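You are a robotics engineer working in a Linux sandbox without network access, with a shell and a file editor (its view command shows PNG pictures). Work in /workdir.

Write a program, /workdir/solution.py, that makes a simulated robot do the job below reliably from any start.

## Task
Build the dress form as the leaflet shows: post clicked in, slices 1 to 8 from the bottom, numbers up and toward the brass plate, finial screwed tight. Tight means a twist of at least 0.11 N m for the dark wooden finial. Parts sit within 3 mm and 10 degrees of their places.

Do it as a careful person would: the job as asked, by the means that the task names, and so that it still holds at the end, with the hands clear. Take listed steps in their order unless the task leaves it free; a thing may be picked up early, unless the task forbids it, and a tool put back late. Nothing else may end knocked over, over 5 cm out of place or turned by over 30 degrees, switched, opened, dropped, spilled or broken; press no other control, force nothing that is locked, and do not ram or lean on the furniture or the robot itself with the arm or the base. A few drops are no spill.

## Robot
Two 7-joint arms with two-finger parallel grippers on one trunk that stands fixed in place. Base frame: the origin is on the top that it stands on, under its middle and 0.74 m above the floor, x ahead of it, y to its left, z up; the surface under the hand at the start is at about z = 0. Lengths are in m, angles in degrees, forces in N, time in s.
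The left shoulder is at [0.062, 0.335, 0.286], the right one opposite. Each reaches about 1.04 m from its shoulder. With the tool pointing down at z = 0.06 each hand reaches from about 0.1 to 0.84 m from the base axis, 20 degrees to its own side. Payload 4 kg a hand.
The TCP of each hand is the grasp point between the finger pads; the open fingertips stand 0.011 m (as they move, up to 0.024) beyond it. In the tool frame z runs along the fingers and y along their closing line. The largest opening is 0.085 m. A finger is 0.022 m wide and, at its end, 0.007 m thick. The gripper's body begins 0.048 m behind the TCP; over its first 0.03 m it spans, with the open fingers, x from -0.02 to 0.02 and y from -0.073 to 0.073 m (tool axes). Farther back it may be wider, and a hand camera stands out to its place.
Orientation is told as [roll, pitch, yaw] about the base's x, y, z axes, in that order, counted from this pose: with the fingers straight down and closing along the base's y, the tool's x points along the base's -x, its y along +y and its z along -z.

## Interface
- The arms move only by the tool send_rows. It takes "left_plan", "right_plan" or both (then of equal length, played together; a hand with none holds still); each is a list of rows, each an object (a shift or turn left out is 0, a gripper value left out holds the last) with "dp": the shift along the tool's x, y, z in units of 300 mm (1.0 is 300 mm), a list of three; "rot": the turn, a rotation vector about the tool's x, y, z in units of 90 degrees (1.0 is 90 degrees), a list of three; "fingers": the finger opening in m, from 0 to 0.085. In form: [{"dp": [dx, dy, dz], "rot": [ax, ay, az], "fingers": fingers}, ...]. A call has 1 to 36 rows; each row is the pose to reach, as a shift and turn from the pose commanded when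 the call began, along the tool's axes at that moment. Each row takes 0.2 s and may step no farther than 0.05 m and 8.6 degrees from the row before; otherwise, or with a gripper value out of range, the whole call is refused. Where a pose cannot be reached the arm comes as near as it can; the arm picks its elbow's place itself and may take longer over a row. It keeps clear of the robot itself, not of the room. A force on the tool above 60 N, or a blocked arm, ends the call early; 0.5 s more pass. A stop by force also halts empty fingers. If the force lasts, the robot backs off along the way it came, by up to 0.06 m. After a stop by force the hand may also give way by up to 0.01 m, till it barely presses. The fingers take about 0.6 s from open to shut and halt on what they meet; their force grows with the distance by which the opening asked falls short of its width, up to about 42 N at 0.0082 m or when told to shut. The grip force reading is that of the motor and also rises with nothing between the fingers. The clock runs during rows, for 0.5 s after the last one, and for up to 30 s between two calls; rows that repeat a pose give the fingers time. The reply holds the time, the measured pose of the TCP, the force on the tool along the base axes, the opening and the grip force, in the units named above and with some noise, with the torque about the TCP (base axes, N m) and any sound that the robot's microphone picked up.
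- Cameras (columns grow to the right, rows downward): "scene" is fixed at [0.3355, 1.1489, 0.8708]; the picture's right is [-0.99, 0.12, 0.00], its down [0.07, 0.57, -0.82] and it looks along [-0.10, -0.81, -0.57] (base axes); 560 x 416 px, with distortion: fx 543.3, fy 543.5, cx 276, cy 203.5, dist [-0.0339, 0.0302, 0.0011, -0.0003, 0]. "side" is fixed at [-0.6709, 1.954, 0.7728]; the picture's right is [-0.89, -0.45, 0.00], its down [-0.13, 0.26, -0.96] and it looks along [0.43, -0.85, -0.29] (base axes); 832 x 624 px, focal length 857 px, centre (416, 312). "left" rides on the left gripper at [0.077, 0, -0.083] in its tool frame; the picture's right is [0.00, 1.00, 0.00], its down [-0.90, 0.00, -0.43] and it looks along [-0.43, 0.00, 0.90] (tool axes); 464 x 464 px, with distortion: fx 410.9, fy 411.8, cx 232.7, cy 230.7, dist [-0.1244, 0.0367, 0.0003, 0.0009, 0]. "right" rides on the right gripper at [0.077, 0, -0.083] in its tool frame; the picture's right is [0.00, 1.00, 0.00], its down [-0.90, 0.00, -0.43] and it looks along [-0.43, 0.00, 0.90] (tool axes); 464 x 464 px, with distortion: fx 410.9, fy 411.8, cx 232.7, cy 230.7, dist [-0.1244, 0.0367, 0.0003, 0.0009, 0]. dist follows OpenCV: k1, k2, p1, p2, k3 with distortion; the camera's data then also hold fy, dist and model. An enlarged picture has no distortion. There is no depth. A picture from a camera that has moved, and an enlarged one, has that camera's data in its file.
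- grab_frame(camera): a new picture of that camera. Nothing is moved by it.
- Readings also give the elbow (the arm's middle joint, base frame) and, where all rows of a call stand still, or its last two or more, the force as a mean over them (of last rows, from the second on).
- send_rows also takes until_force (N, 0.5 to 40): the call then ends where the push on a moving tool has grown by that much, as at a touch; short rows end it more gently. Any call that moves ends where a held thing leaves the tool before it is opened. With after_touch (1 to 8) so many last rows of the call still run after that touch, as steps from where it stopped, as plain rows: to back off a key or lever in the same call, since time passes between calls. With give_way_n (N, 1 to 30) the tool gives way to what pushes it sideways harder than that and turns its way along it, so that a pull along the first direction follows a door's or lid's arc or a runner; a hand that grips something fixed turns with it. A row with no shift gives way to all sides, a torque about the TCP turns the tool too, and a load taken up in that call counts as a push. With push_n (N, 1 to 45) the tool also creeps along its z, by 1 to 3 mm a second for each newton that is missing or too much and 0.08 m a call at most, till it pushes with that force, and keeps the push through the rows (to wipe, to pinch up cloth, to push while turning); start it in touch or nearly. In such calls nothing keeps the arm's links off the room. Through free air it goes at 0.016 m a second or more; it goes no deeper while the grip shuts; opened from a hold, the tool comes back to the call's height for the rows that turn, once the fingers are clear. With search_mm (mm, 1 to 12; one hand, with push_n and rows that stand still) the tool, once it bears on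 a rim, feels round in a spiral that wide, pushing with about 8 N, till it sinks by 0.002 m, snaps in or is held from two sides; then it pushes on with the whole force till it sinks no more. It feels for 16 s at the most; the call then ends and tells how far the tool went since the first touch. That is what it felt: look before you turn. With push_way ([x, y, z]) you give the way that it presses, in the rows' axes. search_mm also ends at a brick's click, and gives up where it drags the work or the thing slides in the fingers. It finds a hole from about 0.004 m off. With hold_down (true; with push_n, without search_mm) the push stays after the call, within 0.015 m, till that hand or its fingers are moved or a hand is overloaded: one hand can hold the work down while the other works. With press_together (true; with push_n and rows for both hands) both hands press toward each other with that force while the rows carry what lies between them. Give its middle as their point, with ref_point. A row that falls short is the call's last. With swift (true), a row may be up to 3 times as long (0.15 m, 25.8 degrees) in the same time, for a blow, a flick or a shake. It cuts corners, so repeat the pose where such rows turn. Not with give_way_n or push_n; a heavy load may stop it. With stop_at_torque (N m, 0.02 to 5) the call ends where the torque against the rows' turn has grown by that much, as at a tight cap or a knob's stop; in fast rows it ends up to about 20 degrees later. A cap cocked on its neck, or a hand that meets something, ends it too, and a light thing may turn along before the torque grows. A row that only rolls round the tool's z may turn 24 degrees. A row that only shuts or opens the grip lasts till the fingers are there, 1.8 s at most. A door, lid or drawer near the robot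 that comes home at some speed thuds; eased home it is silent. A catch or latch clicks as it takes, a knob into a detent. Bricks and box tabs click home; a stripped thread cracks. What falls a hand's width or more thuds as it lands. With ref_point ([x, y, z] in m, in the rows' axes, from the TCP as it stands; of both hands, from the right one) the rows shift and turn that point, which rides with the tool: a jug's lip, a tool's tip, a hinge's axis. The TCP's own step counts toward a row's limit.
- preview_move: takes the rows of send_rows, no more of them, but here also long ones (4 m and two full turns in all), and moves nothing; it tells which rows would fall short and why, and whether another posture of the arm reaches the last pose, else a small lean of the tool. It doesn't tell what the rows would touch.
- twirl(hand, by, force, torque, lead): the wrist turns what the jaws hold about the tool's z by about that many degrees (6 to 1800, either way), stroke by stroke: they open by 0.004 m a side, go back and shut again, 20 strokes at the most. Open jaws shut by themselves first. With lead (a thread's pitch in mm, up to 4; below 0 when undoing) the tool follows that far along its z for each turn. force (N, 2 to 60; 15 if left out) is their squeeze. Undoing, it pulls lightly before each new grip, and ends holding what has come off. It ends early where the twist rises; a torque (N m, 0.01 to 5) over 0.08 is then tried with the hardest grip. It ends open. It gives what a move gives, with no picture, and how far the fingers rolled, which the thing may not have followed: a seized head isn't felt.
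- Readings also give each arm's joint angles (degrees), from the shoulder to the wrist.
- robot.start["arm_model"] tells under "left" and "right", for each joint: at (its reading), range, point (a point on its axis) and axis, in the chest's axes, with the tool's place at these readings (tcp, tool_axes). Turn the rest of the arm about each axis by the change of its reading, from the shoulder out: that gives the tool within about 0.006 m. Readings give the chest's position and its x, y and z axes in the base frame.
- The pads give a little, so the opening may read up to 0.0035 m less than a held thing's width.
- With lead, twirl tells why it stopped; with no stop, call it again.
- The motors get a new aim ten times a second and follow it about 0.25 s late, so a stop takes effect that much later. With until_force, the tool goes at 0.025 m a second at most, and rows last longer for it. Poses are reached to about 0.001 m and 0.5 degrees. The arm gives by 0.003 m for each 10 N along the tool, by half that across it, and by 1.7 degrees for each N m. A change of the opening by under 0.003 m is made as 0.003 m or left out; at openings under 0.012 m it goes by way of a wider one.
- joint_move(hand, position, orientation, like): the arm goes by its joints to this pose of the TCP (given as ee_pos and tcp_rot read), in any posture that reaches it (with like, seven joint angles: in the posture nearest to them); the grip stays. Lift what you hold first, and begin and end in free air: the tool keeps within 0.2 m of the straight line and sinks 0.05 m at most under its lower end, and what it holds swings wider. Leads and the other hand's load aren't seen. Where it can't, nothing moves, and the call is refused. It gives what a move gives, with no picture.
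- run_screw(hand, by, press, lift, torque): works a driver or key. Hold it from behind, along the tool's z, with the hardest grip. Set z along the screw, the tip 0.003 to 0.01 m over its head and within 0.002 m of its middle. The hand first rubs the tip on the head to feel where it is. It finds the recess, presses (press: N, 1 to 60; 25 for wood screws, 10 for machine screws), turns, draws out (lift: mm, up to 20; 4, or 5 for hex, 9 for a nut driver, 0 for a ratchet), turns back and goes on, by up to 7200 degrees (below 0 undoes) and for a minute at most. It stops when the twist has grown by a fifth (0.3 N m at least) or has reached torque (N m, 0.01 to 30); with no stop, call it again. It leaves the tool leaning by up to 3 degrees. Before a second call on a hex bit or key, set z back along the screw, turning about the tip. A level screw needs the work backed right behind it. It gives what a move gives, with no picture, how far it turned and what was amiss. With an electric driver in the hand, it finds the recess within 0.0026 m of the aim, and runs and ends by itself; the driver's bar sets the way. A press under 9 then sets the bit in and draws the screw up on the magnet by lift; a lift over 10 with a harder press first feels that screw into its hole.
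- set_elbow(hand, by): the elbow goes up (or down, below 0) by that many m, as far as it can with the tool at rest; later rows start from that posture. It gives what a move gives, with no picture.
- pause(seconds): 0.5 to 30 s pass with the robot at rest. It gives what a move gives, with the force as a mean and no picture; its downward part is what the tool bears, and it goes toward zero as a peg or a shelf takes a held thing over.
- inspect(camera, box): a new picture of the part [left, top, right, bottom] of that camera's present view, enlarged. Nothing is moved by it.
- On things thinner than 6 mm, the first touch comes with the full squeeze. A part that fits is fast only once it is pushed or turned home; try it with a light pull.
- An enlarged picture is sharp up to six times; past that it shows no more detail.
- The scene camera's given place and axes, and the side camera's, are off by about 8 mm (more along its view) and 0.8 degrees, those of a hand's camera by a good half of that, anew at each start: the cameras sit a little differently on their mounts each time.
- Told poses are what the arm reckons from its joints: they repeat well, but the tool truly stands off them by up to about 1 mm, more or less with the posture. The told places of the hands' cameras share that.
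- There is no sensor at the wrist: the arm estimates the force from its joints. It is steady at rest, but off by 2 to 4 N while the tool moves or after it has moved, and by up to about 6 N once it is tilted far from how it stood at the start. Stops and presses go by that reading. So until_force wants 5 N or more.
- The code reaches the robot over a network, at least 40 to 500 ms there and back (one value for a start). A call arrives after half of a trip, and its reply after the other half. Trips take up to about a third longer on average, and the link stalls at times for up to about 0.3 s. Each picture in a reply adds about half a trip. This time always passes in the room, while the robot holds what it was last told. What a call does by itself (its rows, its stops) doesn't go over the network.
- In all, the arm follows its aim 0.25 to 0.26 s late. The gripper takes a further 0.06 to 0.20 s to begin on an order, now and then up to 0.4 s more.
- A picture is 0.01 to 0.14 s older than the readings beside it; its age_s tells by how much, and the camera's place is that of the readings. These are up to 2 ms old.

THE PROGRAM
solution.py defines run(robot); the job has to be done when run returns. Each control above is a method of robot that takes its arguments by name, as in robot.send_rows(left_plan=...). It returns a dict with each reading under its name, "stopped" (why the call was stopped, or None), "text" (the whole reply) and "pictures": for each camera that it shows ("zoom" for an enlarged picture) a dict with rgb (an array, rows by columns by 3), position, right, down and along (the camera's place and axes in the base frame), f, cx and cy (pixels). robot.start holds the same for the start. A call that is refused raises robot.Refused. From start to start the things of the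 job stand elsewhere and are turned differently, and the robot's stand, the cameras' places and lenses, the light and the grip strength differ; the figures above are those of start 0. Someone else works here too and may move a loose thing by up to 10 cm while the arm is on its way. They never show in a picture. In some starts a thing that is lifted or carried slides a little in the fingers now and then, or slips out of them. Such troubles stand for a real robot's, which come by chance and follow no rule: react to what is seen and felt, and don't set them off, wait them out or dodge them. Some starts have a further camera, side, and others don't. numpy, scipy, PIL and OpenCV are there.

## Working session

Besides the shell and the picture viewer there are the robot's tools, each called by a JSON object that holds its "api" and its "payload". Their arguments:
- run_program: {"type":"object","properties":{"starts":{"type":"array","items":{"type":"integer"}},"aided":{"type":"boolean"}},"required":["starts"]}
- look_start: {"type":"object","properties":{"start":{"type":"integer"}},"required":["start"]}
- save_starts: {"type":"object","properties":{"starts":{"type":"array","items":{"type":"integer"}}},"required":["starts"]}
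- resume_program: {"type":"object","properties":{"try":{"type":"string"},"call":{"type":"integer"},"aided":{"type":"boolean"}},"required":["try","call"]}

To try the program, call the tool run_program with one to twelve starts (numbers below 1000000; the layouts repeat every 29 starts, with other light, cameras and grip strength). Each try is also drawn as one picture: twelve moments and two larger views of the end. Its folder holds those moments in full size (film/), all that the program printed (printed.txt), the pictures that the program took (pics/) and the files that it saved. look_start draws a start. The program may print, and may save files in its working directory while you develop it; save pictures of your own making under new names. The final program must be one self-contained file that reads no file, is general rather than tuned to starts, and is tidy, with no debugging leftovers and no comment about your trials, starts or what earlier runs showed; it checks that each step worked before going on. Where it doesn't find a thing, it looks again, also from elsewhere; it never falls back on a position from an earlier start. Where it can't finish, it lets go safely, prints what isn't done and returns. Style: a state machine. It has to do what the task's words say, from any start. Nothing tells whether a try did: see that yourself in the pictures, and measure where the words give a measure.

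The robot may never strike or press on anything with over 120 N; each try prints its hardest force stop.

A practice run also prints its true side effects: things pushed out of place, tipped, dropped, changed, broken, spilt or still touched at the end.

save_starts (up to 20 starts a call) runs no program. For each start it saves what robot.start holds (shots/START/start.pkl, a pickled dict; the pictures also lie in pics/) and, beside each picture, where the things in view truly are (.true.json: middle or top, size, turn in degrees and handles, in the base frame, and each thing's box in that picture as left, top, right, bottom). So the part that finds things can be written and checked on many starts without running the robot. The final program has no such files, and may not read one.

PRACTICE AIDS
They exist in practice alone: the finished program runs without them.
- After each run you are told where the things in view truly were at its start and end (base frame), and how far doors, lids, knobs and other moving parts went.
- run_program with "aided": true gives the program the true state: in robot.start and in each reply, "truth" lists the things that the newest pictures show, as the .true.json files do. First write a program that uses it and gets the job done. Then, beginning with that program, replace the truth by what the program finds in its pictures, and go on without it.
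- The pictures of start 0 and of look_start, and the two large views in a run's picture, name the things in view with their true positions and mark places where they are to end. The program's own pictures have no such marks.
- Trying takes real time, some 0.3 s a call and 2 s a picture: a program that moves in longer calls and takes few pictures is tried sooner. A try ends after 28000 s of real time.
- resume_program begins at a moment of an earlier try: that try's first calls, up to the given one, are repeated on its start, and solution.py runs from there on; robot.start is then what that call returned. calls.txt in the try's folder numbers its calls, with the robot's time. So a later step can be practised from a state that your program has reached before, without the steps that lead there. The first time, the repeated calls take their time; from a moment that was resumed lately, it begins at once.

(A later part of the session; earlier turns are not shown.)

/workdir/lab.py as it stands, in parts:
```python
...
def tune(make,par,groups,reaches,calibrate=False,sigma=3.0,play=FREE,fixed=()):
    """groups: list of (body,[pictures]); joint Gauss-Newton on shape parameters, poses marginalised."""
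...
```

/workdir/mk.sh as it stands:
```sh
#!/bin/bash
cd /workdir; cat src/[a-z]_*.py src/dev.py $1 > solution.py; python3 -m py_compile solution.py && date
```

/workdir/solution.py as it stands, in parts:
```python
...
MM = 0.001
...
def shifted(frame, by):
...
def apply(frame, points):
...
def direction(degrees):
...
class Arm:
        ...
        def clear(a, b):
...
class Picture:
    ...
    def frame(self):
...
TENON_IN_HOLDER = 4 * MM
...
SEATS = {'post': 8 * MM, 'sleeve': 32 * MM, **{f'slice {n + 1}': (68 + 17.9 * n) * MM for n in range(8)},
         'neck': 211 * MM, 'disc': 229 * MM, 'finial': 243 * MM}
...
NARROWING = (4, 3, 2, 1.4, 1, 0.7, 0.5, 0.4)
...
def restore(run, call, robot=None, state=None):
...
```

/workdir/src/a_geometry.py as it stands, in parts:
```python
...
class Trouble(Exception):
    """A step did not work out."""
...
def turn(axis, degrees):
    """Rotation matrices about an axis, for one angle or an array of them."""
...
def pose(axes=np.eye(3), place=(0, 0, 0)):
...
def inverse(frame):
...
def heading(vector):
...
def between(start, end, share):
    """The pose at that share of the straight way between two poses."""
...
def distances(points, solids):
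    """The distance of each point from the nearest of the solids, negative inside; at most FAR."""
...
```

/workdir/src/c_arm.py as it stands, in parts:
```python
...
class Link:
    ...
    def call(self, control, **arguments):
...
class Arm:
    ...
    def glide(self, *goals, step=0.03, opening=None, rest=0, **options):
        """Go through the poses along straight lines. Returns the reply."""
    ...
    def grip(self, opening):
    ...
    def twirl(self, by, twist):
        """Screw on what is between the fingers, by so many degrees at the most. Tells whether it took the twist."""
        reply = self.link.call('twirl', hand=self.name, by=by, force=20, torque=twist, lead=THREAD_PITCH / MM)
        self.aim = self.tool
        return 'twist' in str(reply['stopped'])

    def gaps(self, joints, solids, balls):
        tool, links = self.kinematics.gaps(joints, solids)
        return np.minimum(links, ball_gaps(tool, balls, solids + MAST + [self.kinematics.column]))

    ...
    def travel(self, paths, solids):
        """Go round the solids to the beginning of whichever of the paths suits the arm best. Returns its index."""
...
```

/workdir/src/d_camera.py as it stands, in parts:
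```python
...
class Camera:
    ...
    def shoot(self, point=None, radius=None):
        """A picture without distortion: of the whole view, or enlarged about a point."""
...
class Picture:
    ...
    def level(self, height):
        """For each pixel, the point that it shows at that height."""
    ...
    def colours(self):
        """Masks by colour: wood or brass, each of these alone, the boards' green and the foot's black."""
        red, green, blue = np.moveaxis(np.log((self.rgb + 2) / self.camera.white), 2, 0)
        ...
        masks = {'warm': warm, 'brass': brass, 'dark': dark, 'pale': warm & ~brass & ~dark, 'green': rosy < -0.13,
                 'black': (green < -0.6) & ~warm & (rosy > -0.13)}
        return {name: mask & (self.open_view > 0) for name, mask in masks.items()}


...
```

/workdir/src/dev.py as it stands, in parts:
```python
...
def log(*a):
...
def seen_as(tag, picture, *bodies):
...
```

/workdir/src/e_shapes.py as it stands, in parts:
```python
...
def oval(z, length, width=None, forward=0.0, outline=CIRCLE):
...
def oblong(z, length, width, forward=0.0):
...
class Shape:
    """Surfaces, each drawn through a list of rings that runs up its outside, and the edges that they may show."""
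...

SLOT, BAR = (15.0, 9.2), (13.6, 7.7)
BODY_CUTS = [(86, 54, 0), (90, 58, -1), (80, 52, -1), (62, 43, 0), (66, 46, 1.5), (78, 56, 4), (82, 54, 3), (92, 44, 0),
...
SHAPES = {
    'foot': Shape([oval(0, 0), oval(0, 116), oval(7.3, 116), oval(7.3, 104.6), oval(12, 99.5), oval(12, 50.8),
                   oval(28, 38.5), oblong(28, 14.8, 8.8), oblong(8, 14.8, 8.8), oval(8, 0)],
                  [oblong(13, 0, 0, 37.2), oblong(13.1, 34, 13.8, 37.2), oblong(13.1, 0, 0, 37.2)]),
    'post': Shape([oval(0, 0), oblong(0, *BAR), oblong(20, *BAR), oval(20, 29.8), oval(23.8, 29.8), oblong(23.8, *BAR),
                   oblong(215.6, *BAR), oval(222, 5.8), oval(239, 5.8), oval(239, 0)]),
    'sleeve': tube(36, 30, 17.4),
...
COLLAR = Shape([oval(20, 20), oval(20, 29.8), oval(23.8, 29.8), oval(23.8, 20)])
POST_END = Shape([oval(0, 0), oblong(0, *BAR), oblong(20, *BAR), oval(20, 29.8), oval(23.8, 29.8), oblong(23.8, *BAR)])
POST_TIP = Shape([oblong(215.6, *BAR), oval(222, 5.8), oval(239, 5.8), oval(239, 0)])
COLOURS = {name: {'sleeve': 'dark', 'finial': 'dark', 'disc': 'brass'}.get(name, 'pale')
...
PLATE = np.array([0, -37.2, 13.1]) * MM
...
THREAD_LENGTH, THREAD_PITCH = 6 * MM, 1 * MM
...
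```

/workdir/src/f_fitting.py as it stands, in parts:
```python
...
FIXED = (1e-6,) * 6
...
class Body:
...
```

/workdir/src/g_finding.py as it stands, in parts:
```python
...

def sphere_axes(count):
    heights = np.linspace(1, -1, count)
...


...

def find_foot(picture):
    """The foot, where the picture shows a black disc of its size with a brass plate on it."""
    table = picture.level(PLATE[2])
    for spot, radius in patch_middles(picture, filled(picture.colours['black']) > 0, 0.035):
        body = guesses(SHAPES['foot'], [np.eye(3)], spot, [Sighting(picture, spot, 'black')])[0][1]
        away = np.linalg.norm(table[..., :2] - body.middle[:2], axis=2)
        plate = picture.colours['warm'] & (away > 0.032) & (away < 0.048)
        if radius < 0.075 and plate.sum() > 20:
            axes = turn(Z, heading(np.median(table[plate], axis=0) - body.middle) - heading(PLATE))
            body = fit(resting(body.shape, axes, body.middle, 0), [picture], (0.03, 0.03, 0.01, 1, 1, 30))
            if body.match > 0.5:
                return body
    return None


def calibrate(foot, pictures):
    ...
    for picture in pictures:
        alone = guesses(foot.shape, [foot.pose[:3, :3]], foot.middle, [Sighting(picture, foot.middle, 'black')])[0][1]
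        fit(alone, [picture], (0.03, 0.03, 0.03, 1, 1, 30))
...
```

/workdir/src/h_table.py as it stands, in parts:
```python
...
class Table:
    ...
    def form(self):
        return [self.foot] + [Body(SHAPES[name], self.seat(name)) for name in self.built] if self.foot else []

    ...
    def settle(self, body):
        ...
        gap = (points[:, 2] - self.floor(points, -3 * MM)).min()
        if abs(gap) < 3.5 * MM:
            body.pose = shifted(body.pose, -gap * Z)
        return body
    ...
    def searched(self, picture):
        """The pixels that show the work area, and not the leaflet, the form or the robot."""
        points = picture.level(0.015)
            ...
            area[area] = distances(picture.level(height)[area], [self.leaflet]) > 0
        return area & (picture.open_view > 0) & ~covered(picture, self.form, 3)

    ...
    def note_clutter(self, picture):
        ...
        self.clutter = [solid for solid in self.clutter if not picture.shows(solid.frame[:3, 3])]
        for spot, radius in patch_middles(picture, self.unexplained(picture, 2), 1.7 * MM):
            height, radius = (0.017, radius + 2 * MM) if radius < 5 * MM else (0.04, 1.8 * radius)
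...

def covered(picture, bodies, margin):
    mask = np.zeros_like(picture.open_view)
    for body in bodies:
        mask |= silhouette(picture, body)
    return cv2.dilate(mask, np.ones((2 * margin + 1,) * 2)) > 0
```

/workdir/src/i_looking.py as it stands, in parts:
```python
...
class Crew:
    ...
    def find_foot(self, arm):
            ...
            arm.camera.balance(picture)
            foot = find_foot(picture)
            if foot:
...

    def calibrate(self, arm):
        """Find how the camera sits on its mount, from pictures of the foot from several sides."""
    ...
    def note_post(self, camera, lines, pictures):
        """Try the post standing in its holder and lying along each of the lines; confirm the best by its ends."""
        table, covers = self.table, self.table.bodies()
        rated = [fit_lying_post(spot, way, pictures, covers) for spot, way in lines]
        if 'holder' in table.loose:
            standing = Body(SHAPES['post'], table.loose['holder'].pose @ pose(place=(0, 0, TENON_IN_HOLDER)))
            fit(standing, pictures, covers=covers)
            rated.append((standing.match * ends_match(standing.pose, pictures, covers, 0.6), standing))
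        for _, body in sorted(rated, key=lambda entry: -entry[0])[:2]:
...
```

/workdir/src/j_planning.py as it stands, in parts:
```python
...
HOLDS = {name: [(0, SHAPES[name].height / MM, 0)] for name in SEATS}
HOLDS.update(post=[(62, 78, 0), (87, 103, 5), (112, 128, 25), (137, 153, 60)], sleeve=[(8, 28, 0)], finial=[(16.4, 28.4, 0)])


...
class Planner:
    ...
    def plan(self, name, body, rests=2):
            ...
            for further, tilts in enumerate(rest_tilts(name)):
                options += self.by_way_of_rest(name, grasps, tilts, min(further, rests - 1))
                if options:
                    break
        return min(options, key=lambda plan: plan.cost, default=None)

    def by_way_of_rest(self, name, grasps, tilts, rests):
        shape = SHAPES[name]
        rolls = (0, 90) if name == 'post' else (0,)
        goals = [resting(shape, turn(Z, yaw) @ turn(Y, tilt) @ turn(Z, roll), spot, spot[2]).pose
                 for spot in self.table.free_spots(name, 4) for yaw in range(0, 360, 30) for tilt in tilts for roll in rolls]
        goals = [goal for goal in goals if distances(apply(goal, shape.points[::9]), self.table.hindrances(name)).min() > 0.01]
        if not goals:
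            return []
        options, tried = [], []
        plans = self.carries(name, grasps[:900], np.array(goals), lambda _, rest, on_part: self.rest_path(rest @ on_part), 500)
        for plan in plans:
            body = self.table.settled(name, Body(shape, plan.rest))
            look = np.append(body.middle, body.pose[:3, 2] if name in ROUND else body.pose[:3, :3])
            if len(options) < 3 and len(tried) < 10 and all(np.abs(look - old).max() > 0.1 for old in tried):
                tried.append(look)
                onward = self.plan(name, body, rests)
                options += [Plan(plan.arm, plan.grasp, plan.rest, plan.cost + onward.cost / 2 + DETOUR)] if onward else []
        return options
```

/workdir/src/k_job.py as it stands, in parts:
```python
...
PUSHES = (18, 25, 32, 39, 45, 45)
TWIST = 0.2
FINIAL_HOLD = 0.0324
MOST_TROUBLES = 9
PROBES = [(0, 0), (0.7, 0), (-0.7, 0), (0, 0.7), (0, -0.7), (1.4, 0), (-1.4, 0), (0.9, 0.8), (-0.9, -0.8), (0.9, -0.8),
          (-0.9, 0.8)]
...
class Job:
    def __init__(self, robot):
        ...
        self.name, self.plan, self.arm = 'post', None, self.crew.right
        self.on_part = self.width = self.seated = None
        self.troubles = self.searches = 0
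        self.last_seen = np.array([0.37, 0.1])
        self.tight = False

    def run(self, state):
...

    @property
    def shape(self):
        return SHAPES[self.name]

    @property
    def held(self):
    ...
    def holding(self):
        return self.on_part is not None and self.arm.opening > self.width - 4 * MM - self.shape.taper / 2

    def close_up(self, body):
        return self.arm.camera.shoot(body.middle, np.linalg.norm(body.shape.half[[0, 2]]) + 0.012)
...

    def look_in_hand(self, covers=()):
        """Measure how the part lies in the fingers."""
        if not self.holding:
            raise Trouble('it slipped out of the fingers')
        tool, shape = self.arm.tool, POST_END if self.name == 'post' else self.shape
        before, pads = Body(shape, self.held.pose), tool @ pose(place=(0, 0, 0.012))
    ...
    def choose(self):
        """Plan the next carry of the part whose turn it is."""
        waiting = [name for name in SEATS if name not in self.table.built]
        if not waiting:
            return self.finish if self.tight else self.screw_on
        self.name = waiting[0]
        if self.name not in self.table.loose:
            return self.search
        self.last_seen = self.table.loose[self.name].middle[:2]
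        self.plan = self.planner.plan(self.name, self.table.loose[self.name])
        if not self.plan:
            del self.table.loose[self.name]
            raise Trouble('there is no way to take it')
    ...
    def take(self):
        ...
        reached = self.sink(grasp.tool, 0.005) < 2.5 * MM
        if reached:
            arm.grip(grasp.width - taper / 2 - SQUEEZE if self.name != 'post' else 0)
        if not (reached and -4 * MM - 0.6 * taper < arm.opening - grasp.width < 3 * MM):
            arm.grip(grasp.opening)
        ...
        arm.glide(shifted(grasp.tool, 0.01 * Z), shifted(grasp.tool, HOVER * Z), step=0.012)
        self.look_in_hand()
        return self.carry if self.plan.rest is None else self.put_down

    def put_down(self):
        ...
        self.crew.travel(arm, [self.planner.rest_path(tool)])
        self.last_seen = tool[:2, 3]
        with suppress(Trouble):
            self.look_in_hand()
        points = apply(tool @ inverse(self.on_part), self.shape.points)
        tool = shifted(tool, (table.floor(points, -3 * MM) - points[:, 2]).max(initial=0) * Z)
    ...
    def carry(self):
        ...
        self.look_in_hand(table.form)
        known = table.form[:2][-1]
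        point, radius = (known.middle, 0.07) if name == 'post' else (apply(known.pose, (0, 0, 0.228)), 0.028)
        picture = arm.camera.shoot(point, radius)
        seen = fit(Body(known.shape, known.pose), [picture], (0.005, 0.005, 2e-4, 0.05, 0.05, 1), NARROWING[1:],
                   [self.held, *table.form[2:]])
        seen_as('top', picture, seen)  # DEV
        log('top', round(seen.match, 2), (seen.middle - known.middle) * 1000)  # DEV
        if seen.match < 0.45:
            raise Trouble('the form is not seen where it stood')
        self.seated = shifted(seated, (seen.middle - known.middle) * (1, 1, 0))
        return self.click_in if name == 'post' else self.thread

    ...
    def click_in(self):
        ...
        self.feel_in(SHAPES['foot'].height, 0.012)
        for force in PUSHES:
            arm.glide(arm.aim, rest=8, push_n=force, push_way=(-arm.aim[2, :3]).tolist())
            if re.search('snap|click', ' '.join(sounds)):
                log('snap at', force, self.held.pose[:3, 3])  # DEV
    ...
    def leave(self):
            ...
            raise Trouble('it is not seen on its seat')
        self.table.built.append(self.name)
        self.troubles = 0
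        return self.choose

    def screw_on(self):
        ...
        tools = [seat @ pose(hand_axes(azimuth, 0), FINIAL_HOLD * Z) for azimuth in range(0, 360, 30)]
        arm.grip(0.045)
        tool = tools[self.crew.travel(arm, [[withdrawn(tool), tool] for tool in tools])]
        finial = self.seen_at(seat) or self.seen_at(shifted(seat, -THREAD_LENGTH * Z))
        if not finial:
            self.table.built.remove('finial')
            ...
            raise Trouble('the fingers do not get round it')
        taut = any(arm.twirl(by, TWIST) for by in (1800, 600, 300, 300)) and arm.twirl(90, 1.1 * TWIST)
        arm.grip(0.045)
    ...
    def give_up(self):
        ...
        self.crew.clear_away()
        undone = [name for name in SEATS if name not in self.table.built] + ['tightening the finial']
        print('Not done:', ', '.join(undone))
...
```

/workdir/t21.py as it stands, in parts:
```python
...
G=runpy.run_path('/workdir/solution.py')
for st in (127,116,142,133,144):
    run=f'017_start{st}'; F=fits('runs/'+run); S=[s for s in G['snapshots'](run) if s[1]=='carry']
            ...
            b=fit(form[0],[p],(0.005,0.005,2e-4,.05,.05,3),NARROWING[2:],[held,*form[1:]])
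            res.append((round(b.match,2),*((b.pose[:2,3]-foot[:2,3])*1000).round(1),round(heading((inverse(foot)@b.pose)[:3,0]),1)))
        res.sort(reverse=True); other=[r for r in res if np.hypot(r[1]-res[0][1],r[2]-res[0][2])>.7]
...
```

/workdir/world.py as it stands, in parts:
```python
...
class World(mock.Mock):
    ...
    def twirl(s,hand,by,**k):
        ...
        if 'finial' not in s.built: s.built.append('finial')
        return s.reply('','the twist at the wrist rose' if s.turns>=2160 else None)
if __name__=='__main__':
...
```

View /workdir/my/sheet.png

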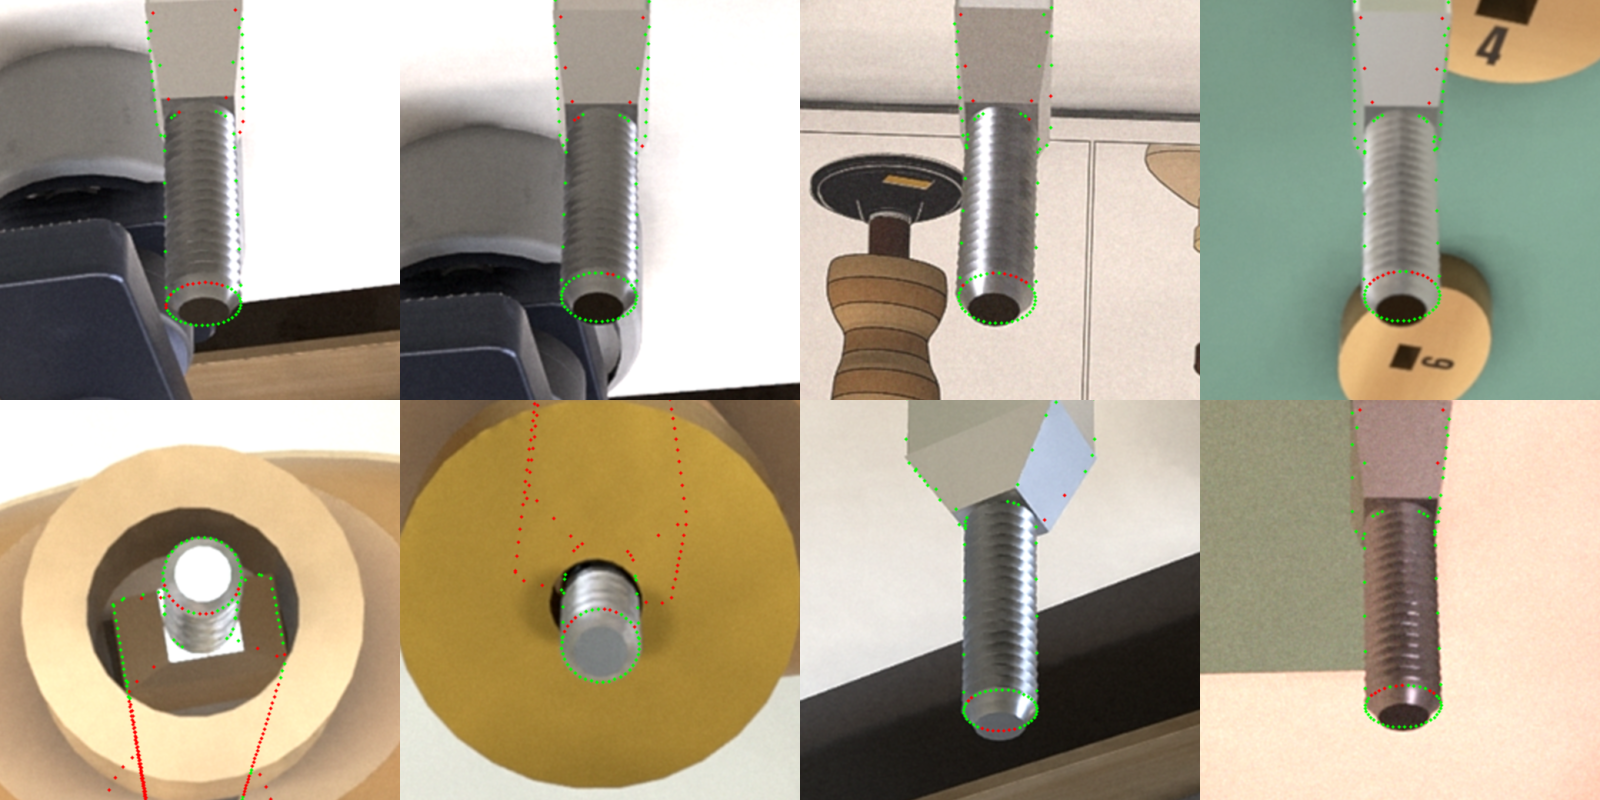

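```bash
cd /workdir && export OMP_NUM_THREADS=1 OPENBLAS_NUM_THREADS=1 && python3 - <<'E'
import json,glob
for s in (0,1,5,17):
    f=glob.glob(f'/workdir/shots/{s}/pics/*scene.true.json')
    if f:
        T=json.load(open(f[0])); T=T if isinstance(T,list) else T.get('things',T)
        for t in T:
            if 'metal post' in t['name']: print(t)
E
cat > t23.py <<'E'
from vg import *
import copy
G=[]
for st in ('144','133','116','142','127'):
    for e in F('017',st):
        if e[0]=='top' and e[4][0].shape is SHAPES['post'] and e[4][0].match>.68:
            p=copy.copy(e[1]); p.camera=copy.copy(p.camera); p.camera.correction,p.camera.white=e[2],e[3]
            G.append((Body(e[4][0].shape,e[4][0].pose.copy()),[p]))
G=[g for g in G][::1]; print(len(G))
def make(bx,by,z1,z2,sx,sy,D,z3,z4,d): return Shape([oblong(211,bx,by),oblong(z1,bx,by),oblong(z2,sx,sy),oval(z2,D),oval(z3,D),oval(z4,d),oval(z4,0)])
for z4 in (239,240):
  for g in G: g[0].pose[2,3]=.008
  o=tune(make,dict(bx=13.6,by=7.7,z1=215.6,z2=222,sx=6.4,sy=6.4,D=5.9,z3=z4-1,z4=z4,d=4),G,(.8,.5,.4,.3),fixed=('z4','bx'),play=(.003,.003,.0002,.05,.05,2))
  print({k:round(v,2) for k,v in o.items()},np.mean([g[0].match for g in G]))
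E
python3 t23.py | cut -c1-220
```

```text
{'name': 'flat metal post', 'centre': [0.438, 0.09, 0.017], 'size': [0.03, 0.03, 0.239], 'yaw': -90.0, 'tilt': 94, 'foot_top_z': [-0.006, 0.039], 'box': [180, 219, 193, 279]}
{'name': 'flat metal post', 'centre': [0.465, 0.176, 0.018], 'size': [0.03, 0.03, 0.239], 'yaw': 0.0, 'tilt': 93, 'foot_top_z': [-0.005, 0.041], 'box': [123, 242, 186, 349]}
{'name': 'flat metal post', 'centre': [0.447, 0.361, 0.015], 'size': [0.03, 0.03, 0.239], 'yaw': 162.0, 'tilt': 90, 'foot_top_z': [0.0, 0.03], 'box': [142, 264, 218, 316]}
{'name': 'flat metal post', 'centre': [0.503, 0.043, 0.01], 'size': [0.03, 0.03, 0.239], 'yaw': -7.0, 'tilt': 93, 'foot_top_z': [-0.013, 0.033], 'box': [126, 220, 154, 311]}
46
by=7.93(0.03) z1=215.26(0.14) z2=221.45(0.08) sx=6.04(0.08) sy=6.04(0.05) D=5.96(0.02) z3=237.93(0.07) d=4.05(0.08) match [0.64 0.61 0.63 0.66 0.7  0.71 0.64 0.59 0.75 0.75 0.63 0.52 0.63 0.63 0.65 0.64 0.56 0.62 0.59 0.
 0.71 0.63 0.7  0.71 0.71 0.7  0.63]
{'bx': 13.6, 'by': np.float64(7.93), 'z1': np.float64(215.26), 'z2': np.float64(221.45), 'sx': np.float64(6.04), 'sy': np.float64(6.04), 'D': np.float64(5.96), 'z3': np.float64(237.93), 'z4': 239, 'd': np.float64(4.05)} 
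by=7.95(0.03) z1=215.10(0.12) z2=221.12(0.06) sx=5.97(0.08) sy=6.06(0.05) D=5.94(0.02) z3=238.40(0.10) d=3.90(0.05) match [0.71 0.71 0.69 0.71 0.74 0.75 0.71 0.67 0.75 0.76 0.69 0.56 0.7  0.71 0.71 0.7  0.61 0.7  0.64 0.
 0.77 0.69 0.78 0.79 0.79 0.76 0.66]
{'bx': 13.6, 'by': np.float64(7.95), 'z1': np.float64(215.1), 'z2': np.float64(221.12), 'sx': np.float64(5.97), 'sy': np.float64(6.06), 'D': np.float64(5.94), 'z3': np.float64(238.4), 'z4': 240, 'd': np.float64(3.9)} 0.7
```

```bash
cd /workdir && export OMP_NUM_THREADS=1 OPENBLAS_NUM_THREADS=1 && python3 - <<'E'
p='src/e_shapes.py'; s=open(p).read()
s=s.replace("SLOT, BAR = (15.0, 9.2), (13.6, 7.7)","""SLOT, BAR = (15.0, 9.2), (13.7, 7.9)
TENON = [oval(0, 0), oblong(0, *BAR), oblong(20, *BAR), oval(20, 29.8), oval(23.8, 29.8), oblong(23.8, *BAR)]
STUD = [oblong(215.2, *BAR), oblong(221.3, 6.1, 6.1), oval(221.3, 5.9), oval(238, 5.9), oval(239, 4), oval(239, 0)]
BRASS_PLATE = [oblong(13, 0, 0, 37.2), oblong(13.1, 34, 13.8, 37.2), oblong(13.1, 0, 0, 37.2)]""")
s=s.replace("""oval(8, 0)],
                  [oblong(13, 0, 0, 37.2), oblong(13.1, 34, 13.8, 37.2), oblong(13.1, 0, 0, 37.2)]),
    'post': Shape([oval(0, 0), oblong(0, *BAR), oblong(20, *BAR), oval(20, 29.8), oval(23.8, 29.8), oblong(23.8, *BAR),
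                   oblong(215.6, *BAR), oval(222, 5.8), oval(239, 5.8), oval(239, 0)]),""","""oval(8, 0)], BRASS_PLATE),
    'post': Shape(TENON + STUD),""")
s=s.replace("""POST_END = Shape([oval(0, 0), oblong(0, *BAR), oblong(20, *BAR), oval(20, 29.8), oval(23.8, 29.8), oblong(23.8, *BAR)])
POST_TIP = Shape([oblong(215.6, *BAR), oval(222, 5.8), oval(239, 5.8), oval(239, 0)])""","""POST_END, POST_TIP, PLATE_ALONE = Shape(TENON), Shape(STUD), Shape(BRASS_PLATE)""")
open(p,'w').write(s)
s=open('t21.py').read()
s=s.replace("""            res.append((round(b.match,2),""","""            tip=fit(Body(POST_TIP,b.pose),[p],FIXED,(0.4,),[held,*form[1:]]).match
            res.append((round((b.match*tip)**.5,2),""").replace("(127,116,142,133,144)","(127,116,133)")
open('t21.py','w').write(s)
E
./mk.sh; python3 t21.py
```

```text
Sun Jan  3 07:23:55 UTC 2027
127 0.6 se 0.71>0.63(-3.0,1.3,-1.0) n2 o0.58 | s1 0.79>0.78(-0.1,1.1,-0.2) n2 o0.75 | s1 0.76>0.75(-2.8,1.3,0.7) n3 o0.6 | s2 0.76>0.78(-3.2,-1.0,-0.5) n2 o0.71 | s3 0.78>0.78(-2.7,-0.9,-0.5) n3 o0.65 | s4 0.80>0.79(-3.5,-1.1,-0.8) n2 o0.69 | s5 0.77>0.78(-2.5,0.9,-0.1) n3 o0.68 | s6 0.69>0.76(-1.5,-1.1,1.0) n2 o0.69 | s7 0.67>0.76(-3.6,-1.2,0.3) n2 o0.59 | s8 0.61>0.75(-2.7,-0.0,-0.3) n1 o0.58 | nk 0.35>0.75(-4.8,-1.6,-0.3) n1 o0.44 | nk 0.37>0.77(-4.3,-1.7,-0.7) n1 o0.44 | nk 0.28>0.74(-4.1,-1.6,-0.3) n1 o0.42 | nk 0.33>0.75(-3.9,-0.7,0.3) n1 o0.37 | nk 0.30>0.76(-3.9,-0.5,0.2) n1 o0.38 | nk 0.34>0.73(-4.1,-0.3,-0.1) n1 o0.45 | nk 0.28>0.74(-4.3,-0.5,0.0) n1 o0.35 | nk 0.25>0.76(-4.5,-0.5,-0.3) n1 o0.28
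116 0.46 se 0.75>0.66(2.8,-1.0,-0.7) n3 o0.39 | s1 0.71>0.74(0.5,0.7,-1.0) n1 o0.72 | s2 0.70>0.73(1.2,1.8,-1.0) n2 o0.73 | s3 0.70>0.73(0.1,-2.2,-1.0) n2 o0.72 | s4 0.67>0.72(0.1,-1.9,-0.6) n2 o0.7 | s5 0.76>0.74(-0.1,-0.9,-0.8) n1 o0.74 | s6 0.75>0.72(0.1,-1.5,-1.1) n3 o0.51 | s7 0.74>0.78(1.4,1.0,-1.3) n2 o0.61 | s8 0.67>0.76(0.3,-0.8,-0.9) n1 o0.55 | nk 0.71>0.68(3.1,-0.6,-0.0) n2 o0.44 | dc 0.65>0.72(1.1,-0.0,0.2) n1 o0.6 | fl 0.39>0.71(2.0,-1.4,-0.0) n1 o0.59 | fl 0.62>0.67(0.7,-1.9,0.0) n2 o0.56
133 0.59 se 0.72>0.62(0.2,-2.4,2.1) n3 o0.53 | s1 0.70>0.7(0.7,0.6,-0.7) n2 o0.69 | s2 0.71>0.71(0.9,1.6,-1.5) n3 o0.69 | s3 0.72>0.71(1.2,0.2,-0.7) n3 o0.7 | s4 0.71>0.71(0.1,1.4,-0.1) n3 o0.6 | s5 0.69>0.65(1.1,-0.2,0.2) n2 o0.53 | s6 0.67>0.66(-1.2,-0.3,0.2) n2 o0.65 | s7 0.73>0.7(1.3,1.1,-0.1) n3 o0.63 | s8 0.64>0.72(0.1,0.1,-0.3) n1 o0.55 | nk 0.69>0.73(0.8,-0.8,-0.9) n2 o0.38 | nk 0.68>0.69(-0.5,0.5,0.5) n1 o0.4 | nk 0.71>0.65(1.5,1.0,0.6) n3 o0.38 | dc 0.66>0.71(0.3,-0.3,1.4) n1 o0.38 | fl 0.65>0.65(0.3,-0.3,0.0) n1 o0.42
```

```bash
cd /workdir && export OMP_NUM_THREADS=1 OPENBLAS_NUM_THREADS=1 && cat > t24.py <<'E'
from vf import *
import runpy,time
G=runpy.run_path('/workdir/solution.py')
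for st in (127,116,142,133,144):
    run=f'017_start{st}'; F=fits('runs/'+run); S=[s for s in G['snapshots'](run) if s[1]=='carry']
    tops=[(i,e) for i,e in enumerate(F) if e[0]=='top']; A=[];B=[];arms=[]
    for (i,e),s in list(zip(tops,S))[:13]:
        job,_=G['restore'](run,s[0],None,'carry'); p=use(e)
        if job.name=='post': continue
        held=F[i-1][4][0]; foot=job.table.foot.pose; built=job.table.built; res=[]
        for off in [np.zeros(3)]+[r*direction(a) for r,n in((2.5,6),(5,12)) for a in np.arange(n)*360/n]:
            f=shifted(foot,off*MM); form=[Body(SHAPES[n],f@pose(place=(0,0,SEATS[n]))) for n in built]
            b=fit(form[0],[p],(0.005,0.005,1e-5,.05,.05,3),NARROWING[2:],[held,*form[1:]])
            tip=fit(Body(POST_TIP,b.pose),[p],FIXED,(0.4,),[held,*form[1:]]).match
            res.append(((b.match*tip)**.5,*((b.pose[:2,3]-foot[:2,3])*1000)))
        r=max(res); v=apply(foot,(0,0,.24))-p.frame[:3,3]; k=v[:2]/-v[2]; l=job.arm.name=='left'
        A+=[[1,0,k[0]*l,k[0]*(1-l)],[0,1,k[1]*l,k[1]*(1-l)]]; B+=list(r[1:]); arms.append(job.arm.name[0])
    A=np.array(A,float); x=np.linalg.lstsq(np.vstack([A,.05*np.eye(4)]),np.append(B,np.zeros(4)),rcond=None)[0]
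    print(st,''.join(arms),x.round(2),'resid',np.std(B-A@x).round(2))
E
python3 t24.py
```

```text
127 rllrrrllrlrr [-3.17 -0.32 -0.53 -0.32] resid 1.13
116 rrrllllrllll [ 0.71 -0.77 -0.93 -1.72] resid 0.68
142 lrrlrlrrlrl [-0.65 -1.33 -1.48 -1.64] resid 0.49
133 rrrrlrrrlrrl [ 0.43 -0.12 -0.53 -0.66] resid 0.77
144 lllrrlrrlrlr [-0.43  0.4  -1.37 -0.85] resid 0.41
```

```bash
cd /workdir && export OMP_NUM_THREADS=1 OPENBLAS_NUM_THREADS=1 && python3 - <<'E'
def sub(p,*pairs):
    s=open(p).read()
    for a,b in pairs:
        assert s.count(a)==1,(p,a,s.count(a)); s=s.replace(a,b)
    open(p,'w').write(s)
sub('src/e_shapes.py',("STUD = [oblong(215.2, *BAR), oblong(221.3, 6.1, 6.1), oval(221.3, 5.9), oval(238, 5.9), oval(239, 4), oval(239, 0)]",
 "STUD = [oblong(214.4, *BAR), oblong(220.5, 6.1, 6.1), oval(220.5, 5.9), oval(237.2, 5.9), oval(238.2, 4), oval(238.2, 0)]"))
sub('src/c_arm.py',('''        """Screw on what is between the fingers, by so many degrees at the most. Tells whether it took the twist."""
        reply = self.link.call('twirl', hand=self.name, by=by, force=20, torque=twist, lead=THREAD_PITCH / MM)
        self.aim = self.tool
        return 'twist' in str(reply['stopped'])
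''','''        """Screw on what is between the fingers, by so many degrees at the most. Tells whether it took the twist."""
        while by >= 30:
            reply = self.link.call('twirl', hand=self.name, by=min(by, 720), force=20, torque=twist, lead=THREAD_PITCH / MM)
            self.aim, by = self.tool, by - max(reply['fingers rolled'], 90)
            if reply['stopped']:
                return 'twist' in reply['stopped']
        return False
'''))
sub('src/g_finding.py',('''def find_foot(picture):
    """The foot, where the picture shows a black disc of its size with a brass plate on it."""
    table = picture.level(PLATE[2])
    for spot, radius in patch_middles(picture, filled(picture.colours['black']) > 0, 0.035):
        body = guesses(SHAPES['foot'], [np.eye(3)], spot, [Sighting(picture, spot, 'black')])[0][1]
        away = np.linalg.norm(table[..., :2] - body.middle[:2], axis=2)
        plate = picture.colours['warm'] & (away > 0.032) & (away < 0.048)
        if radius < 0.075 and plate.sum() > 20:
            axes = turn(Z, heading(np.median(table[plate], axis=0) - body.middle) - heading(PLATE))
            body = fit(resting(body.shape, axes, body.middle, 0), [picture], (0.03, 0.03, 0.01, 1, 1, 30))
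            if body.match > 0.5:
                return body
    return None
''','''def stacked(foot, names):
    """The named parts on their seats over a foot at that pose."""
    return [Body(SHAPES[name], foot @ pose(place=(0, 0, SEATS[name]))) for name in names]


def find_foot(picture, built):
    """The foot, where the picture shows a black disc of its size with a brass plate on it, under the parts built."""
    table = picture.level(PLATE[2])
    for spot, radius in patch_middles(picture, filled(picture.colours['sombre']) > 0, 0.03):
        body = guesses(SHAPES['foot'], [np.eye(3)], spot, [Sighting(picture, spot, 'sombre')])[0][1]
        covers = [part for yaw in (0, 60, 120) for part in stacked(pose(turn(Z, yaw), body.pose[:3, 3] * (1, 1, 0)), built)]
        away = np.linalg.norm(table[..., :2] - body.middle[:2], axis=2)
        plate = picture.colours['warm'] & (away > 0.032) & (away < 0.048) & ~covered(picture, covers, 3)
        if radius < 0.075 and plate.sum() > 20:
            axes = turn(Z, heading(np.median(table[plate], axis=0) - body.middle) - heading(PLATE))
            body = resting(body.shape, axes, body.middle, 0)
            if fit(body, [picture], (0.03, 0.03, 0.01, 1, 1, 30), covers=stacked(body.pose, built)).match > 0.5:
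                return body
    return None


def find_post_top(picture, foot, built, held):
    """The standing post, fitted from many places about where a foot at that pose has it; its tip counts the most."""
    fits = []
    for shift in [0 * X, *2.5 * MM * direction(np.arange(0, 360, 60)), *5 * MM * direction(np.arange(0, 360, 30))]:
        post, *covers = *stacked(shifted(foot, shift), built), held
        fit(post, [picture], (0.005, 0.005, 1e-5, 0.05, 0.05, 3), NARROWING[2:], covers)
        post.match = np.sqrt(post.match * fit(Body(POST_TIP, post.pose), [picture], FIXED, (0.4,), covers).match)
        fits.append(post)
    return max(fits, key=lambda post: post.match)
'''),
("[Sighting(picture, foot.middle, 'black')]","[Sighting(picture, foot.middle, 'sombre')]"),
('''def sphere_axes(count):''','''def covered(picture, bodies, margin):
    mask = np.zeros_like(picture.open_view)
    for body in bodies:
        mask |= silhouette(picture, body)
    return cv2.dilate(mask, np.ones((2 * margin + 1,) * 2)) > 0


def sphere_axes(count):'''))
sub('src/d_camera.py',("""'black': (green < -0.6) & ~warm & (rosy > -0.13)}""","""'sombre': (green < -0.6) & (dark | ~warm) & (rosy > -0.13)}"""),
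("the boards' green and the foot's black.","the boards' green, and the foot's black or dark wood."))
sub('src/h_table.py',('''

def covered(picture, bodies, margin):
    mask = np.zeros_like(picture.open_view)
    for body in bodies:
        mask |= silhouette(picture, body)
    return cv2.dilate(mask, np.ones((2 * margin + 1,) * 2)) > 0
''',''),
("[self.foot] + [Body(SHAPES[name], self.seat(name)) for name in self.built] if","[self.foot] + stacked(self.foot.pose, self.built) if"),
("and not the leaflet, the form or the robot.","and not the leaflet, the robot or what is on the foot."),
("~covered(picture, self.form, 3)","~covered(picture, [Body(PLATE_ALONE, self.foot.pose), *self.form[1:]], 4)"),
("patch_middles(picture, self.unexplained(picture, 2), 1.7 * MM)","patch_middles(picture, self.unexplained(picture, 2) & ~covered(picture, [self.foot], 3), 1.7 * MM)"))
sub('src/i_looking.py',("foot = find_foot(picture)","foot = find_foot(picture, self.table.built)"),
('''    def calibrate(self, arm):''','''    def find_form(self, arm):
        """Look aslant at the form, from about its plate's side, and note where it stands now."""
        table, camera = self.table, arm.camera
        for aside in (0, -50, 50, -110, 110):
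            with suppress(NoWay):
                self.look_from(arm, table.foot.middle + 0.06 * Z, 0.48, heading(table.foot.pose[:3, :3] @ PLATE) + aside, 40)
                foot = find_foot(camera.shoot(), table.built)
                if foot:
                    foot = resting(foot.shape, turn(Z, heading(foot.pose[:3, 0])), foot.middle, 0)
                    if fit(foot, [camera.shoot(foot.middle, 0.09)], LEVEL, covers=stacked(foot.pose, table.built)).match > 0.5:
                        table.foot = foot
                        return
        raise Trouble('the form was not found')

    def calibrate(self, arm):'''))
sub('src/j_planning.py',("sleeve=[(8, 28, 0)], finial=[(16.4, 28.4, 0)])","sleeve=[(8, 28, 0)],\n             finial=[(16.4, 28.4, 0), (0, 12, 60)])"),
('''                options += self.by_way_of_rest(name, grasps, tilts, min(further, rests - 1))
                if options:
                    break
        return min(options, key=lambda plan: plan.cost, default=None)

    def by_way_of_rest(self, name, grasps, tilts, rests):
        shape = SHAPES[name]
        rolls = (0, 90) if name == 'post' else (0,)
        goals = [resting(shape, turn(Z, yaw) @ turn(Y, tilt) @ turn(Z, roll), spot, spot[2]).pose
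                 for spot in self.table.free_spots(name, 4) for yaw in range(0, 360, 30) for tilt in tilts for roll in rolls]
        goals = [goal for goal in goals if distances(apply(goal, shape.points[::9]), self.table.hindrances(name)).min() > 0.01]
        if not goals:
            return []
        options, tried = [], []
        plans = self.carries(name, grasps[:900], np.array(goals), lambda _, rest, on_part: self.rest_path(rest @ on_part), 500)
        for plan in plans:
            body = self.table.settled(name, Body(shape, plan.rest))
''','''                options += self.by_way_of_rest(name, grasps, tilts, min(further, rests - 1))
                if options:
                    break
        return min(options, key=lambda plan: plan.cost, default=None)

    def to_free_spot(self, name, grasps, attitudes):
        """The plans that put the part down at a roomy place in one of the attitudes, turned any way."""
        shape, solids = SHAPES[name], self.table.hindrances(name)
        goals = [resting(shape, turn(Z, yaw) @ axes, spot, spot[2]).pose
                 for spot in self.table.free_spots(name, 4) for yaw in range(0, 360, 30) for axes in attitudes]
        goals = np.array([goal for goal in goals if distances(apply(goal, shape.points[::9]), solids).min() > 0.01])
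        if not len(goals):
            return []
        return self.carries(name, grasps[:900], goals, lambda _, rest, on_part: self.rest_path(rest @ on_part), 500)

    def out_of_corner(self, name, body):
        """A plan that only gets the part to where there is more room, as it lies; or None."""
        return next(iter(self.to_free_spot(name, self.grasps(name, body), [handy_pose(name, body)[:3, :3]])), None)

    def by_way_of_rest(self, name, grasps, tilts, rests):
        attitudes = [turn(Y, tilt) @ turn(Z, roll) for tilt in tilts for roll in ((0, 90) if name == 'post' else (0,))]
        options, tried = [], []
        for plan in self.to_free_spot(name, grasps, attitudes):
            body = self.table.settled(name, Body(SHAPES[name], plan.rest))
'''))
sub('src/k_job.py',
("        self.on_part = self.width = self.seated = None\n        self.troubles = self.searches = 0\n","        self.on_part = self.width = self.squeezed_to = self.seated = None\n        self.troubles = self.rests = self.searches = 0\n"),
("        self.tight = False\n","        self.form_in_doubt = self.tight = False\n"),
("MOST_TROUBLES = 9\n","MOST_TROUBLES, MOST_RESTS = 9, 6\n"),
("self.arm.opening > self.width - 4 * MM - self.shape.taper / 2","self.arm.opening > self.squeezed_to + 3 * MM"),
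('''    def look_in_hand(self, covers=()):
        """Measure how the part lies in the fingers."""
        if not self.holding:
            raise Trouble('it slipped out of the fingers')
''','''    def check_hold(self):
        if not self.holding:
            raise Trouble('it slipped out of the fingers')

    def look_in_hand(self, covers=()):
        """Measure how the part lies in the fingers."""
        self.check_hold()
'''),
('''        waiting = [name for name in SEATS if name not in self.table.built]
        if not waiting:''','''        waiting = [name for name in SEATS if name not in self.table.built]
        if self.form_in_doubt:
            return self.check_form
        if not waiting:'''),
('''        self.last_seen = self.table.loose[self.name].middle[:2]
        self.plan = self.planner.plan(self.name, self.table.loose[self.name])
        if not self.plan:
''','''        body = self.table.loose[self.name]
        self.last_seen = body.middle[:2]
        self.plan = self.planner.plan(self.name, body) or self.planner.out_of_corner(self.name, body)
        if not self.plan or (self.plan.rest is not None and self.rests >= MOST_RESTS):
'''),
('''        if reached:
            arm.grip(grasp.width - taper / 2 - SQUEEZE if self.name != 'post' else 0)
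''','''        self.squeezed_to = grasp.width - taper / 2 - SQUEEZE if self.name != 'post' else 0
        if reached:
            arm.grip(self.squeezed_to)
'''),
('''        self.look_in_hand()
        return self.carry if self.plan.rest is None else self.put_down
''','''        self.check_hold()
        if self.plan.rest is None:
            self.look_in_hand()
            return self.carry
        self.rests += 1
        return self.put_down
'''),
('''        self.last_seen = tool[:2, 3]
        with suppress(Trouble):
''','''        self.last_seen = tool[:2, 3]
        self.check_hold()
        with suppress(Trouble):
'''),
('''        known = table.form[:2][-1]
        point, radius = (known.middle, 0.07) if name == 'post' else (apply(known.pose, (0, 0, 0.228)), 0.028)
        picture = arm.camera.shoot(point, radius)
        seen = fit(Body(known.shape, known.pose), [picture], (0.005, 0.005, 2e-4, 0.05, 0.05, 1), NARROWING[1:],
                   [self.held, *table.form[2:]])
        seen_as('top', picture, seen)  # DEV
        log('top', round(seen.match, 2), (seen.middle - known.middle) * 1000)  # DEV
        if seen.match < 0.45:
            raise Trouble('the form is not seen where it stood')
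        self.seated = shifted(seated, (seen.middle - known.middle) * (1, 1, 0))
''','''        self.form_in_doubt, foot = True, table.foot
        if name == 'post':
            picture = arm.camera.shoot(foot.middle, 0.07)
            seen = fit(Body(foot.shape, foot.pose), [picture], (0.005, 0.005, 2e-4, 0.05, 0.05, 3), covers=[self.held])
        else:
            picture = arm.camera.shoot(apply(foot.pose, (0, 0, POST_TOP - 0.011)), 0.028)
            seen = find_post_top(picture, foot.pose, table.built, self.held)
        stands = pose(turn(Z, heading(seen.pose[:3, 0])), np.append(seen.middle[:2], foot.pose[2, 3]))
        seen_as('top', picture, seen)  # DEV
        log('top', round(seen.match, 2), (stands - foot.pose)[:3, 3] * 1000, round(heading((inverse(foot.pose) @ stands)[:3, 0]), 1))  # DEV
        if seen.match < 0.5:
            raise Trouble('the form is not seen where it stood')
        self.seated = stands @ inverse(foot.pose) @ seated
        foot.pose = between(foot.pose, stands, 0.5)
'''),
('''        for force in PUSHES:
            arm.glide(arm.aim, rest=8, push_n=force, push_way=(-arm.aim[2, :3]).tolist())
''','''        for force in PUSHES:
            arm.glide(arm.aim, rest=8, push_n=force, push_way=(-arm.aim[2, :3]).tolist())
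'''),
("< 3.5 * MM:\n                return self.leave","< 7 * MM:\n                return self.leave"),
('''        self.table.built.append(self.name)
        self.troubles = 0
        return self.choose
''','''        self.form_in_doubt = False
        return self.tick_off

    def tick_off(self):
        self.table.built.append(self.name)
        self.troubles = self.rests = 0
        return self.choose

    def check_form(self):
        """After a trouble at the form: see where it stands, and whether the part has come to its seat after all."""
        table, name = self.table, self.name
        self.crew.find_form(self.arm)
        self.form_in_doubt = False
        log('form at', table.foot.pose[:3, 3], heading(table.foot.pose[:3, 0]), table.foot.match)  # DEV
        if name in table.missing():
            body = Body(self.shape, table.seat(name))
            place, picture = body.middle, self.close_up(body)
            fit(body, [picture], (0.005, 0.005, 0.003, 2, 2, 10), covers=table.form)
            seen_as('check', picture, body)  # DEV
            if name == 'post' and body.match * ends_match(body.pose, [picture], table.form, 0.6) > 0.3:
                return self.tick_off if self.clicked else self.choose
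            if name != 'post' and likeness(name, body, [picture]) > SURE and np.linalg.norm(body.middle - place) < 5 * MM:
                return self.tick_off
        return self.choose
'''),
('''        arm.grip(0.045)
        tool = tools[self.crew.travel(arm, [[withdrawn(tool), tool] for tool in tools])]
''','''        arm.grip(0.045)
        tool = tools[self.crew.travel(arm, [[withdrawn(tool), tool] for tool in tools])]
        self.form_in_doubt = True
'''),
("taut = any(arm.twirl(by, TWIST) for by in (1800, 600, 300, 300)) and arm.twirl(90, 1.1 * TWIST)","taut = arm.twirl(MOST_TURNING, TWIST) and arm.twirl(90, 1.1 * TWIST)"),
("TWIST = 0.2\n","TWIST, MOST_TURNING = 0.2, 3000\n"),
("+ ['tightening the finial']","+ ['tightening the finial'] * (not self.tight)"),
)
E
grep -n "clicked\|sounds" src/*.py
```

```text
src/c_arm.py:10:    """The robot's controls, the newest readings, and the sounds heard so far."""
src/c_arm.py:13:        self.robot, self.readings, self.sounds = robot, robot.start, []
src/c_arm.py:22:        self.sounds += re.findall('heard: (.*)', reply.get('text', ''))
src/k_job.py:274:        arm, sounds = self.arm, self.arm.link.sounds
src/k_job.py:275:        sounds.clear()
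src/k_job.py:279:            if re.search('snap|click', ' '.join(sounds)):
src/k_job.py:323:                return self.tick_off if self.clicked else self.choose
```

```bash
cd /workdir && export OMP_NUM_THREADS=1 OPENBLAS_NUM_THREADS=1 && cat > ed.py <<'E'
def sub(p,*pairs):
    p='/workdir/src/'+p if '/' not in p else p
    s=open(p).read()
    for a,b in pairs:
        assert s.count(a)==1,(p,a,s.count(a)); s=s.replace(a,b)
    open(p,'w').write(s)
E
python3 - <<'E'
from ed import sub
sub('k_job.py',
('''        arm, sounds = self.arm, self.arm.link.sounds
        sounds.clear()
''','''        arm = self.arm
        arm.link.sounds.clear()
'''),
('''        for force in PUSHES:
            arm.glide(arm.aim, rest=8, push_n=force, push_way=(-arm.aim[2, :3]).tolist())
            if re.search('snap|click', ' '.join(sounds)):
                log('snap at', force, self.held.pose[:3, 3])  # DEV
                return self.leave
        raise Trouble('it did not click in')
''','''        for force in PUSHES:
            arm.glide(arm.aim, rest=8, push_n=force, push_way=(-arm.aim[2, :3]).tolist())
            if self.clicked:
                log('snap at', force, self.held.pose[:3, 3])  # DEV
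                return self.leave
        arm.glide(shifted(arm.aim, -0.015 * Z), arm.aim, step=MM)
        if not self.clicked:
            raise Trouble('it did not click in')
        return self.leave
'''),
('''    def close_up(self, body):''','''    @property
    def clicked(self):
        return any(re.search('snap|click', sound) for sound in self.arm.link.sounds)

    def close_up(self, body):'''),
('''        if name in table.missing():
            body = Body(self.shape, table.seat(name))
            place, picture = body.middle, self.close_up(body)
            fit(body, [picture], (0.005, 0.005, 0.003, 2, 2, 10), covers=table.form)
            seen_as('check', picture, body)  # DEV
            if name == 'post' and body.match * ends_match(body.pose, [picture], table.form, 0.6) > 0.3:
                return self.tick_off if self.clicked else self.choose
            if name != 'post' and likeness(name, body, [picture]) > SURE and np.linalg.norm(body.middle - place) < 5 * MM:
                return self.tick_off
        return self.choose
''','''        if name not in table.missing():
            return self.choose
        if name == 'post':
            return self.tick_off if self.clicked else self.choose
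        body = Body(self.shape, table.seat(name))
        place, picture = body.middle, self.close_up(body)
        fit(body, [picture], (0.005, 0.005, 0.003, 2, 2, 10), covers=table.form)
        seen_as('check', picture, body)  # DEV
        there = likeness(name, body, [picture]) > SURE and np.linalg.norm(body.middle - place) < 8 * MM
        return self.tick_off if there else self.choose
'''))
sub('i_looking.py',
('''        """Try the post standing in its holder and lying along each of the lines; confirm the best by its ends."""''',
'''        """Try the post lying along each line, and standing in the foot or its holder; confirm the best by its ends."""'''),
('''        if 'holder' in table.loose:
            standing = Body(SHAPES['post'], table.loose['holder'].pose @ pose(place=(0, 0, TENON_IN_HOLDER)))
            fit(standing, pictures, covers=covers)
''','''        stands = [body.pose @ pose(place=TENON_IN_HOLDER * Z) for name, body in table.loose.items() if name == 'holder']
        for frame in (table.seat('post'), *stands):
            standing = fit(Body(SHAPES['post'], frame), pictures, covers=covers)
'''))
sub('/workdir/world.py',("        return s.reply('','the twist at the wrist rose' if s.turns>=2160 else None)","        return {**s.reply('','the twist at the wrist rose' if s.turns>=2160 else None),'fingers rolled':by}"))
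E
./mk.sh; (python3 world.py 5 > /tmp/a.txt 2>&1 &) ; python3 world.py 11 ; sleep 5; cat /tmp/a.txt; cat > t20.py <<'E'
import runpy,numpy as np,re,sys,time
G=runpy.run_path('/workdir/solution.py'); globals().update({k:v for k,v in G.items() if not k.startswith('__')})
job,_=restore('017_start142',420,None,'choose'); t=job.table; b=t.loose['finial']; P=job.planner
for f in (P.plan,P.out_of_corner):
    t0=time.time(); p=f('finial',b); print(p and (p.arm.name,p.cost,p.rest,p.grasp.on_part[:3,3],p.grasp.width),time.time()-t0)
E
python3 t20.py
```

```text
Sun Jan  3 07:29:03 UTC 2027
finial: the fingers did not get hold of it
finial: the fingers did not get hold of it
finial: the fingers did not get hold of it
finial: the fingers did not get hold of it
finial: the fingers did not get hold of it
finial: the fingers did not get hold of it
The dress form is built.
11 t 831 cpu 197 built 13 {}
The dress form is built.
5 t 618 cpu 62 built 13 {}
('right', np.float64(208.01206675628293), array([[ 0.0302, -0.5   , -0.8655,  0.3548],
       [-0.0174, -0.866 ,  0.4997, -0.3109],
       [-0.9994,  0.    , -0.0349,  0.0227],
       [ 0.    ,  0.    ,  0.    ,  1.    ]]), array([-0.0089,  0.    , -0.0058]), np.float64(0.018000000000000002)) 9.485886812210083
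('left', np.float64(81.07697991606156), array([[ 0.6014, -0.7098,  0.3669,  0.3337],
       [-0.6059, -0.7044, -0.3697, -0.2961],
       [ 0.5208,  0.    , -0.8537,  0.0394],
       [ 0.    ,  0.    ,  0.    ,  1.    ]]), array([ 0.0026, -0.    , -0.0086]), np.float64(0.018000000000000002)) 6.586211442947388
```

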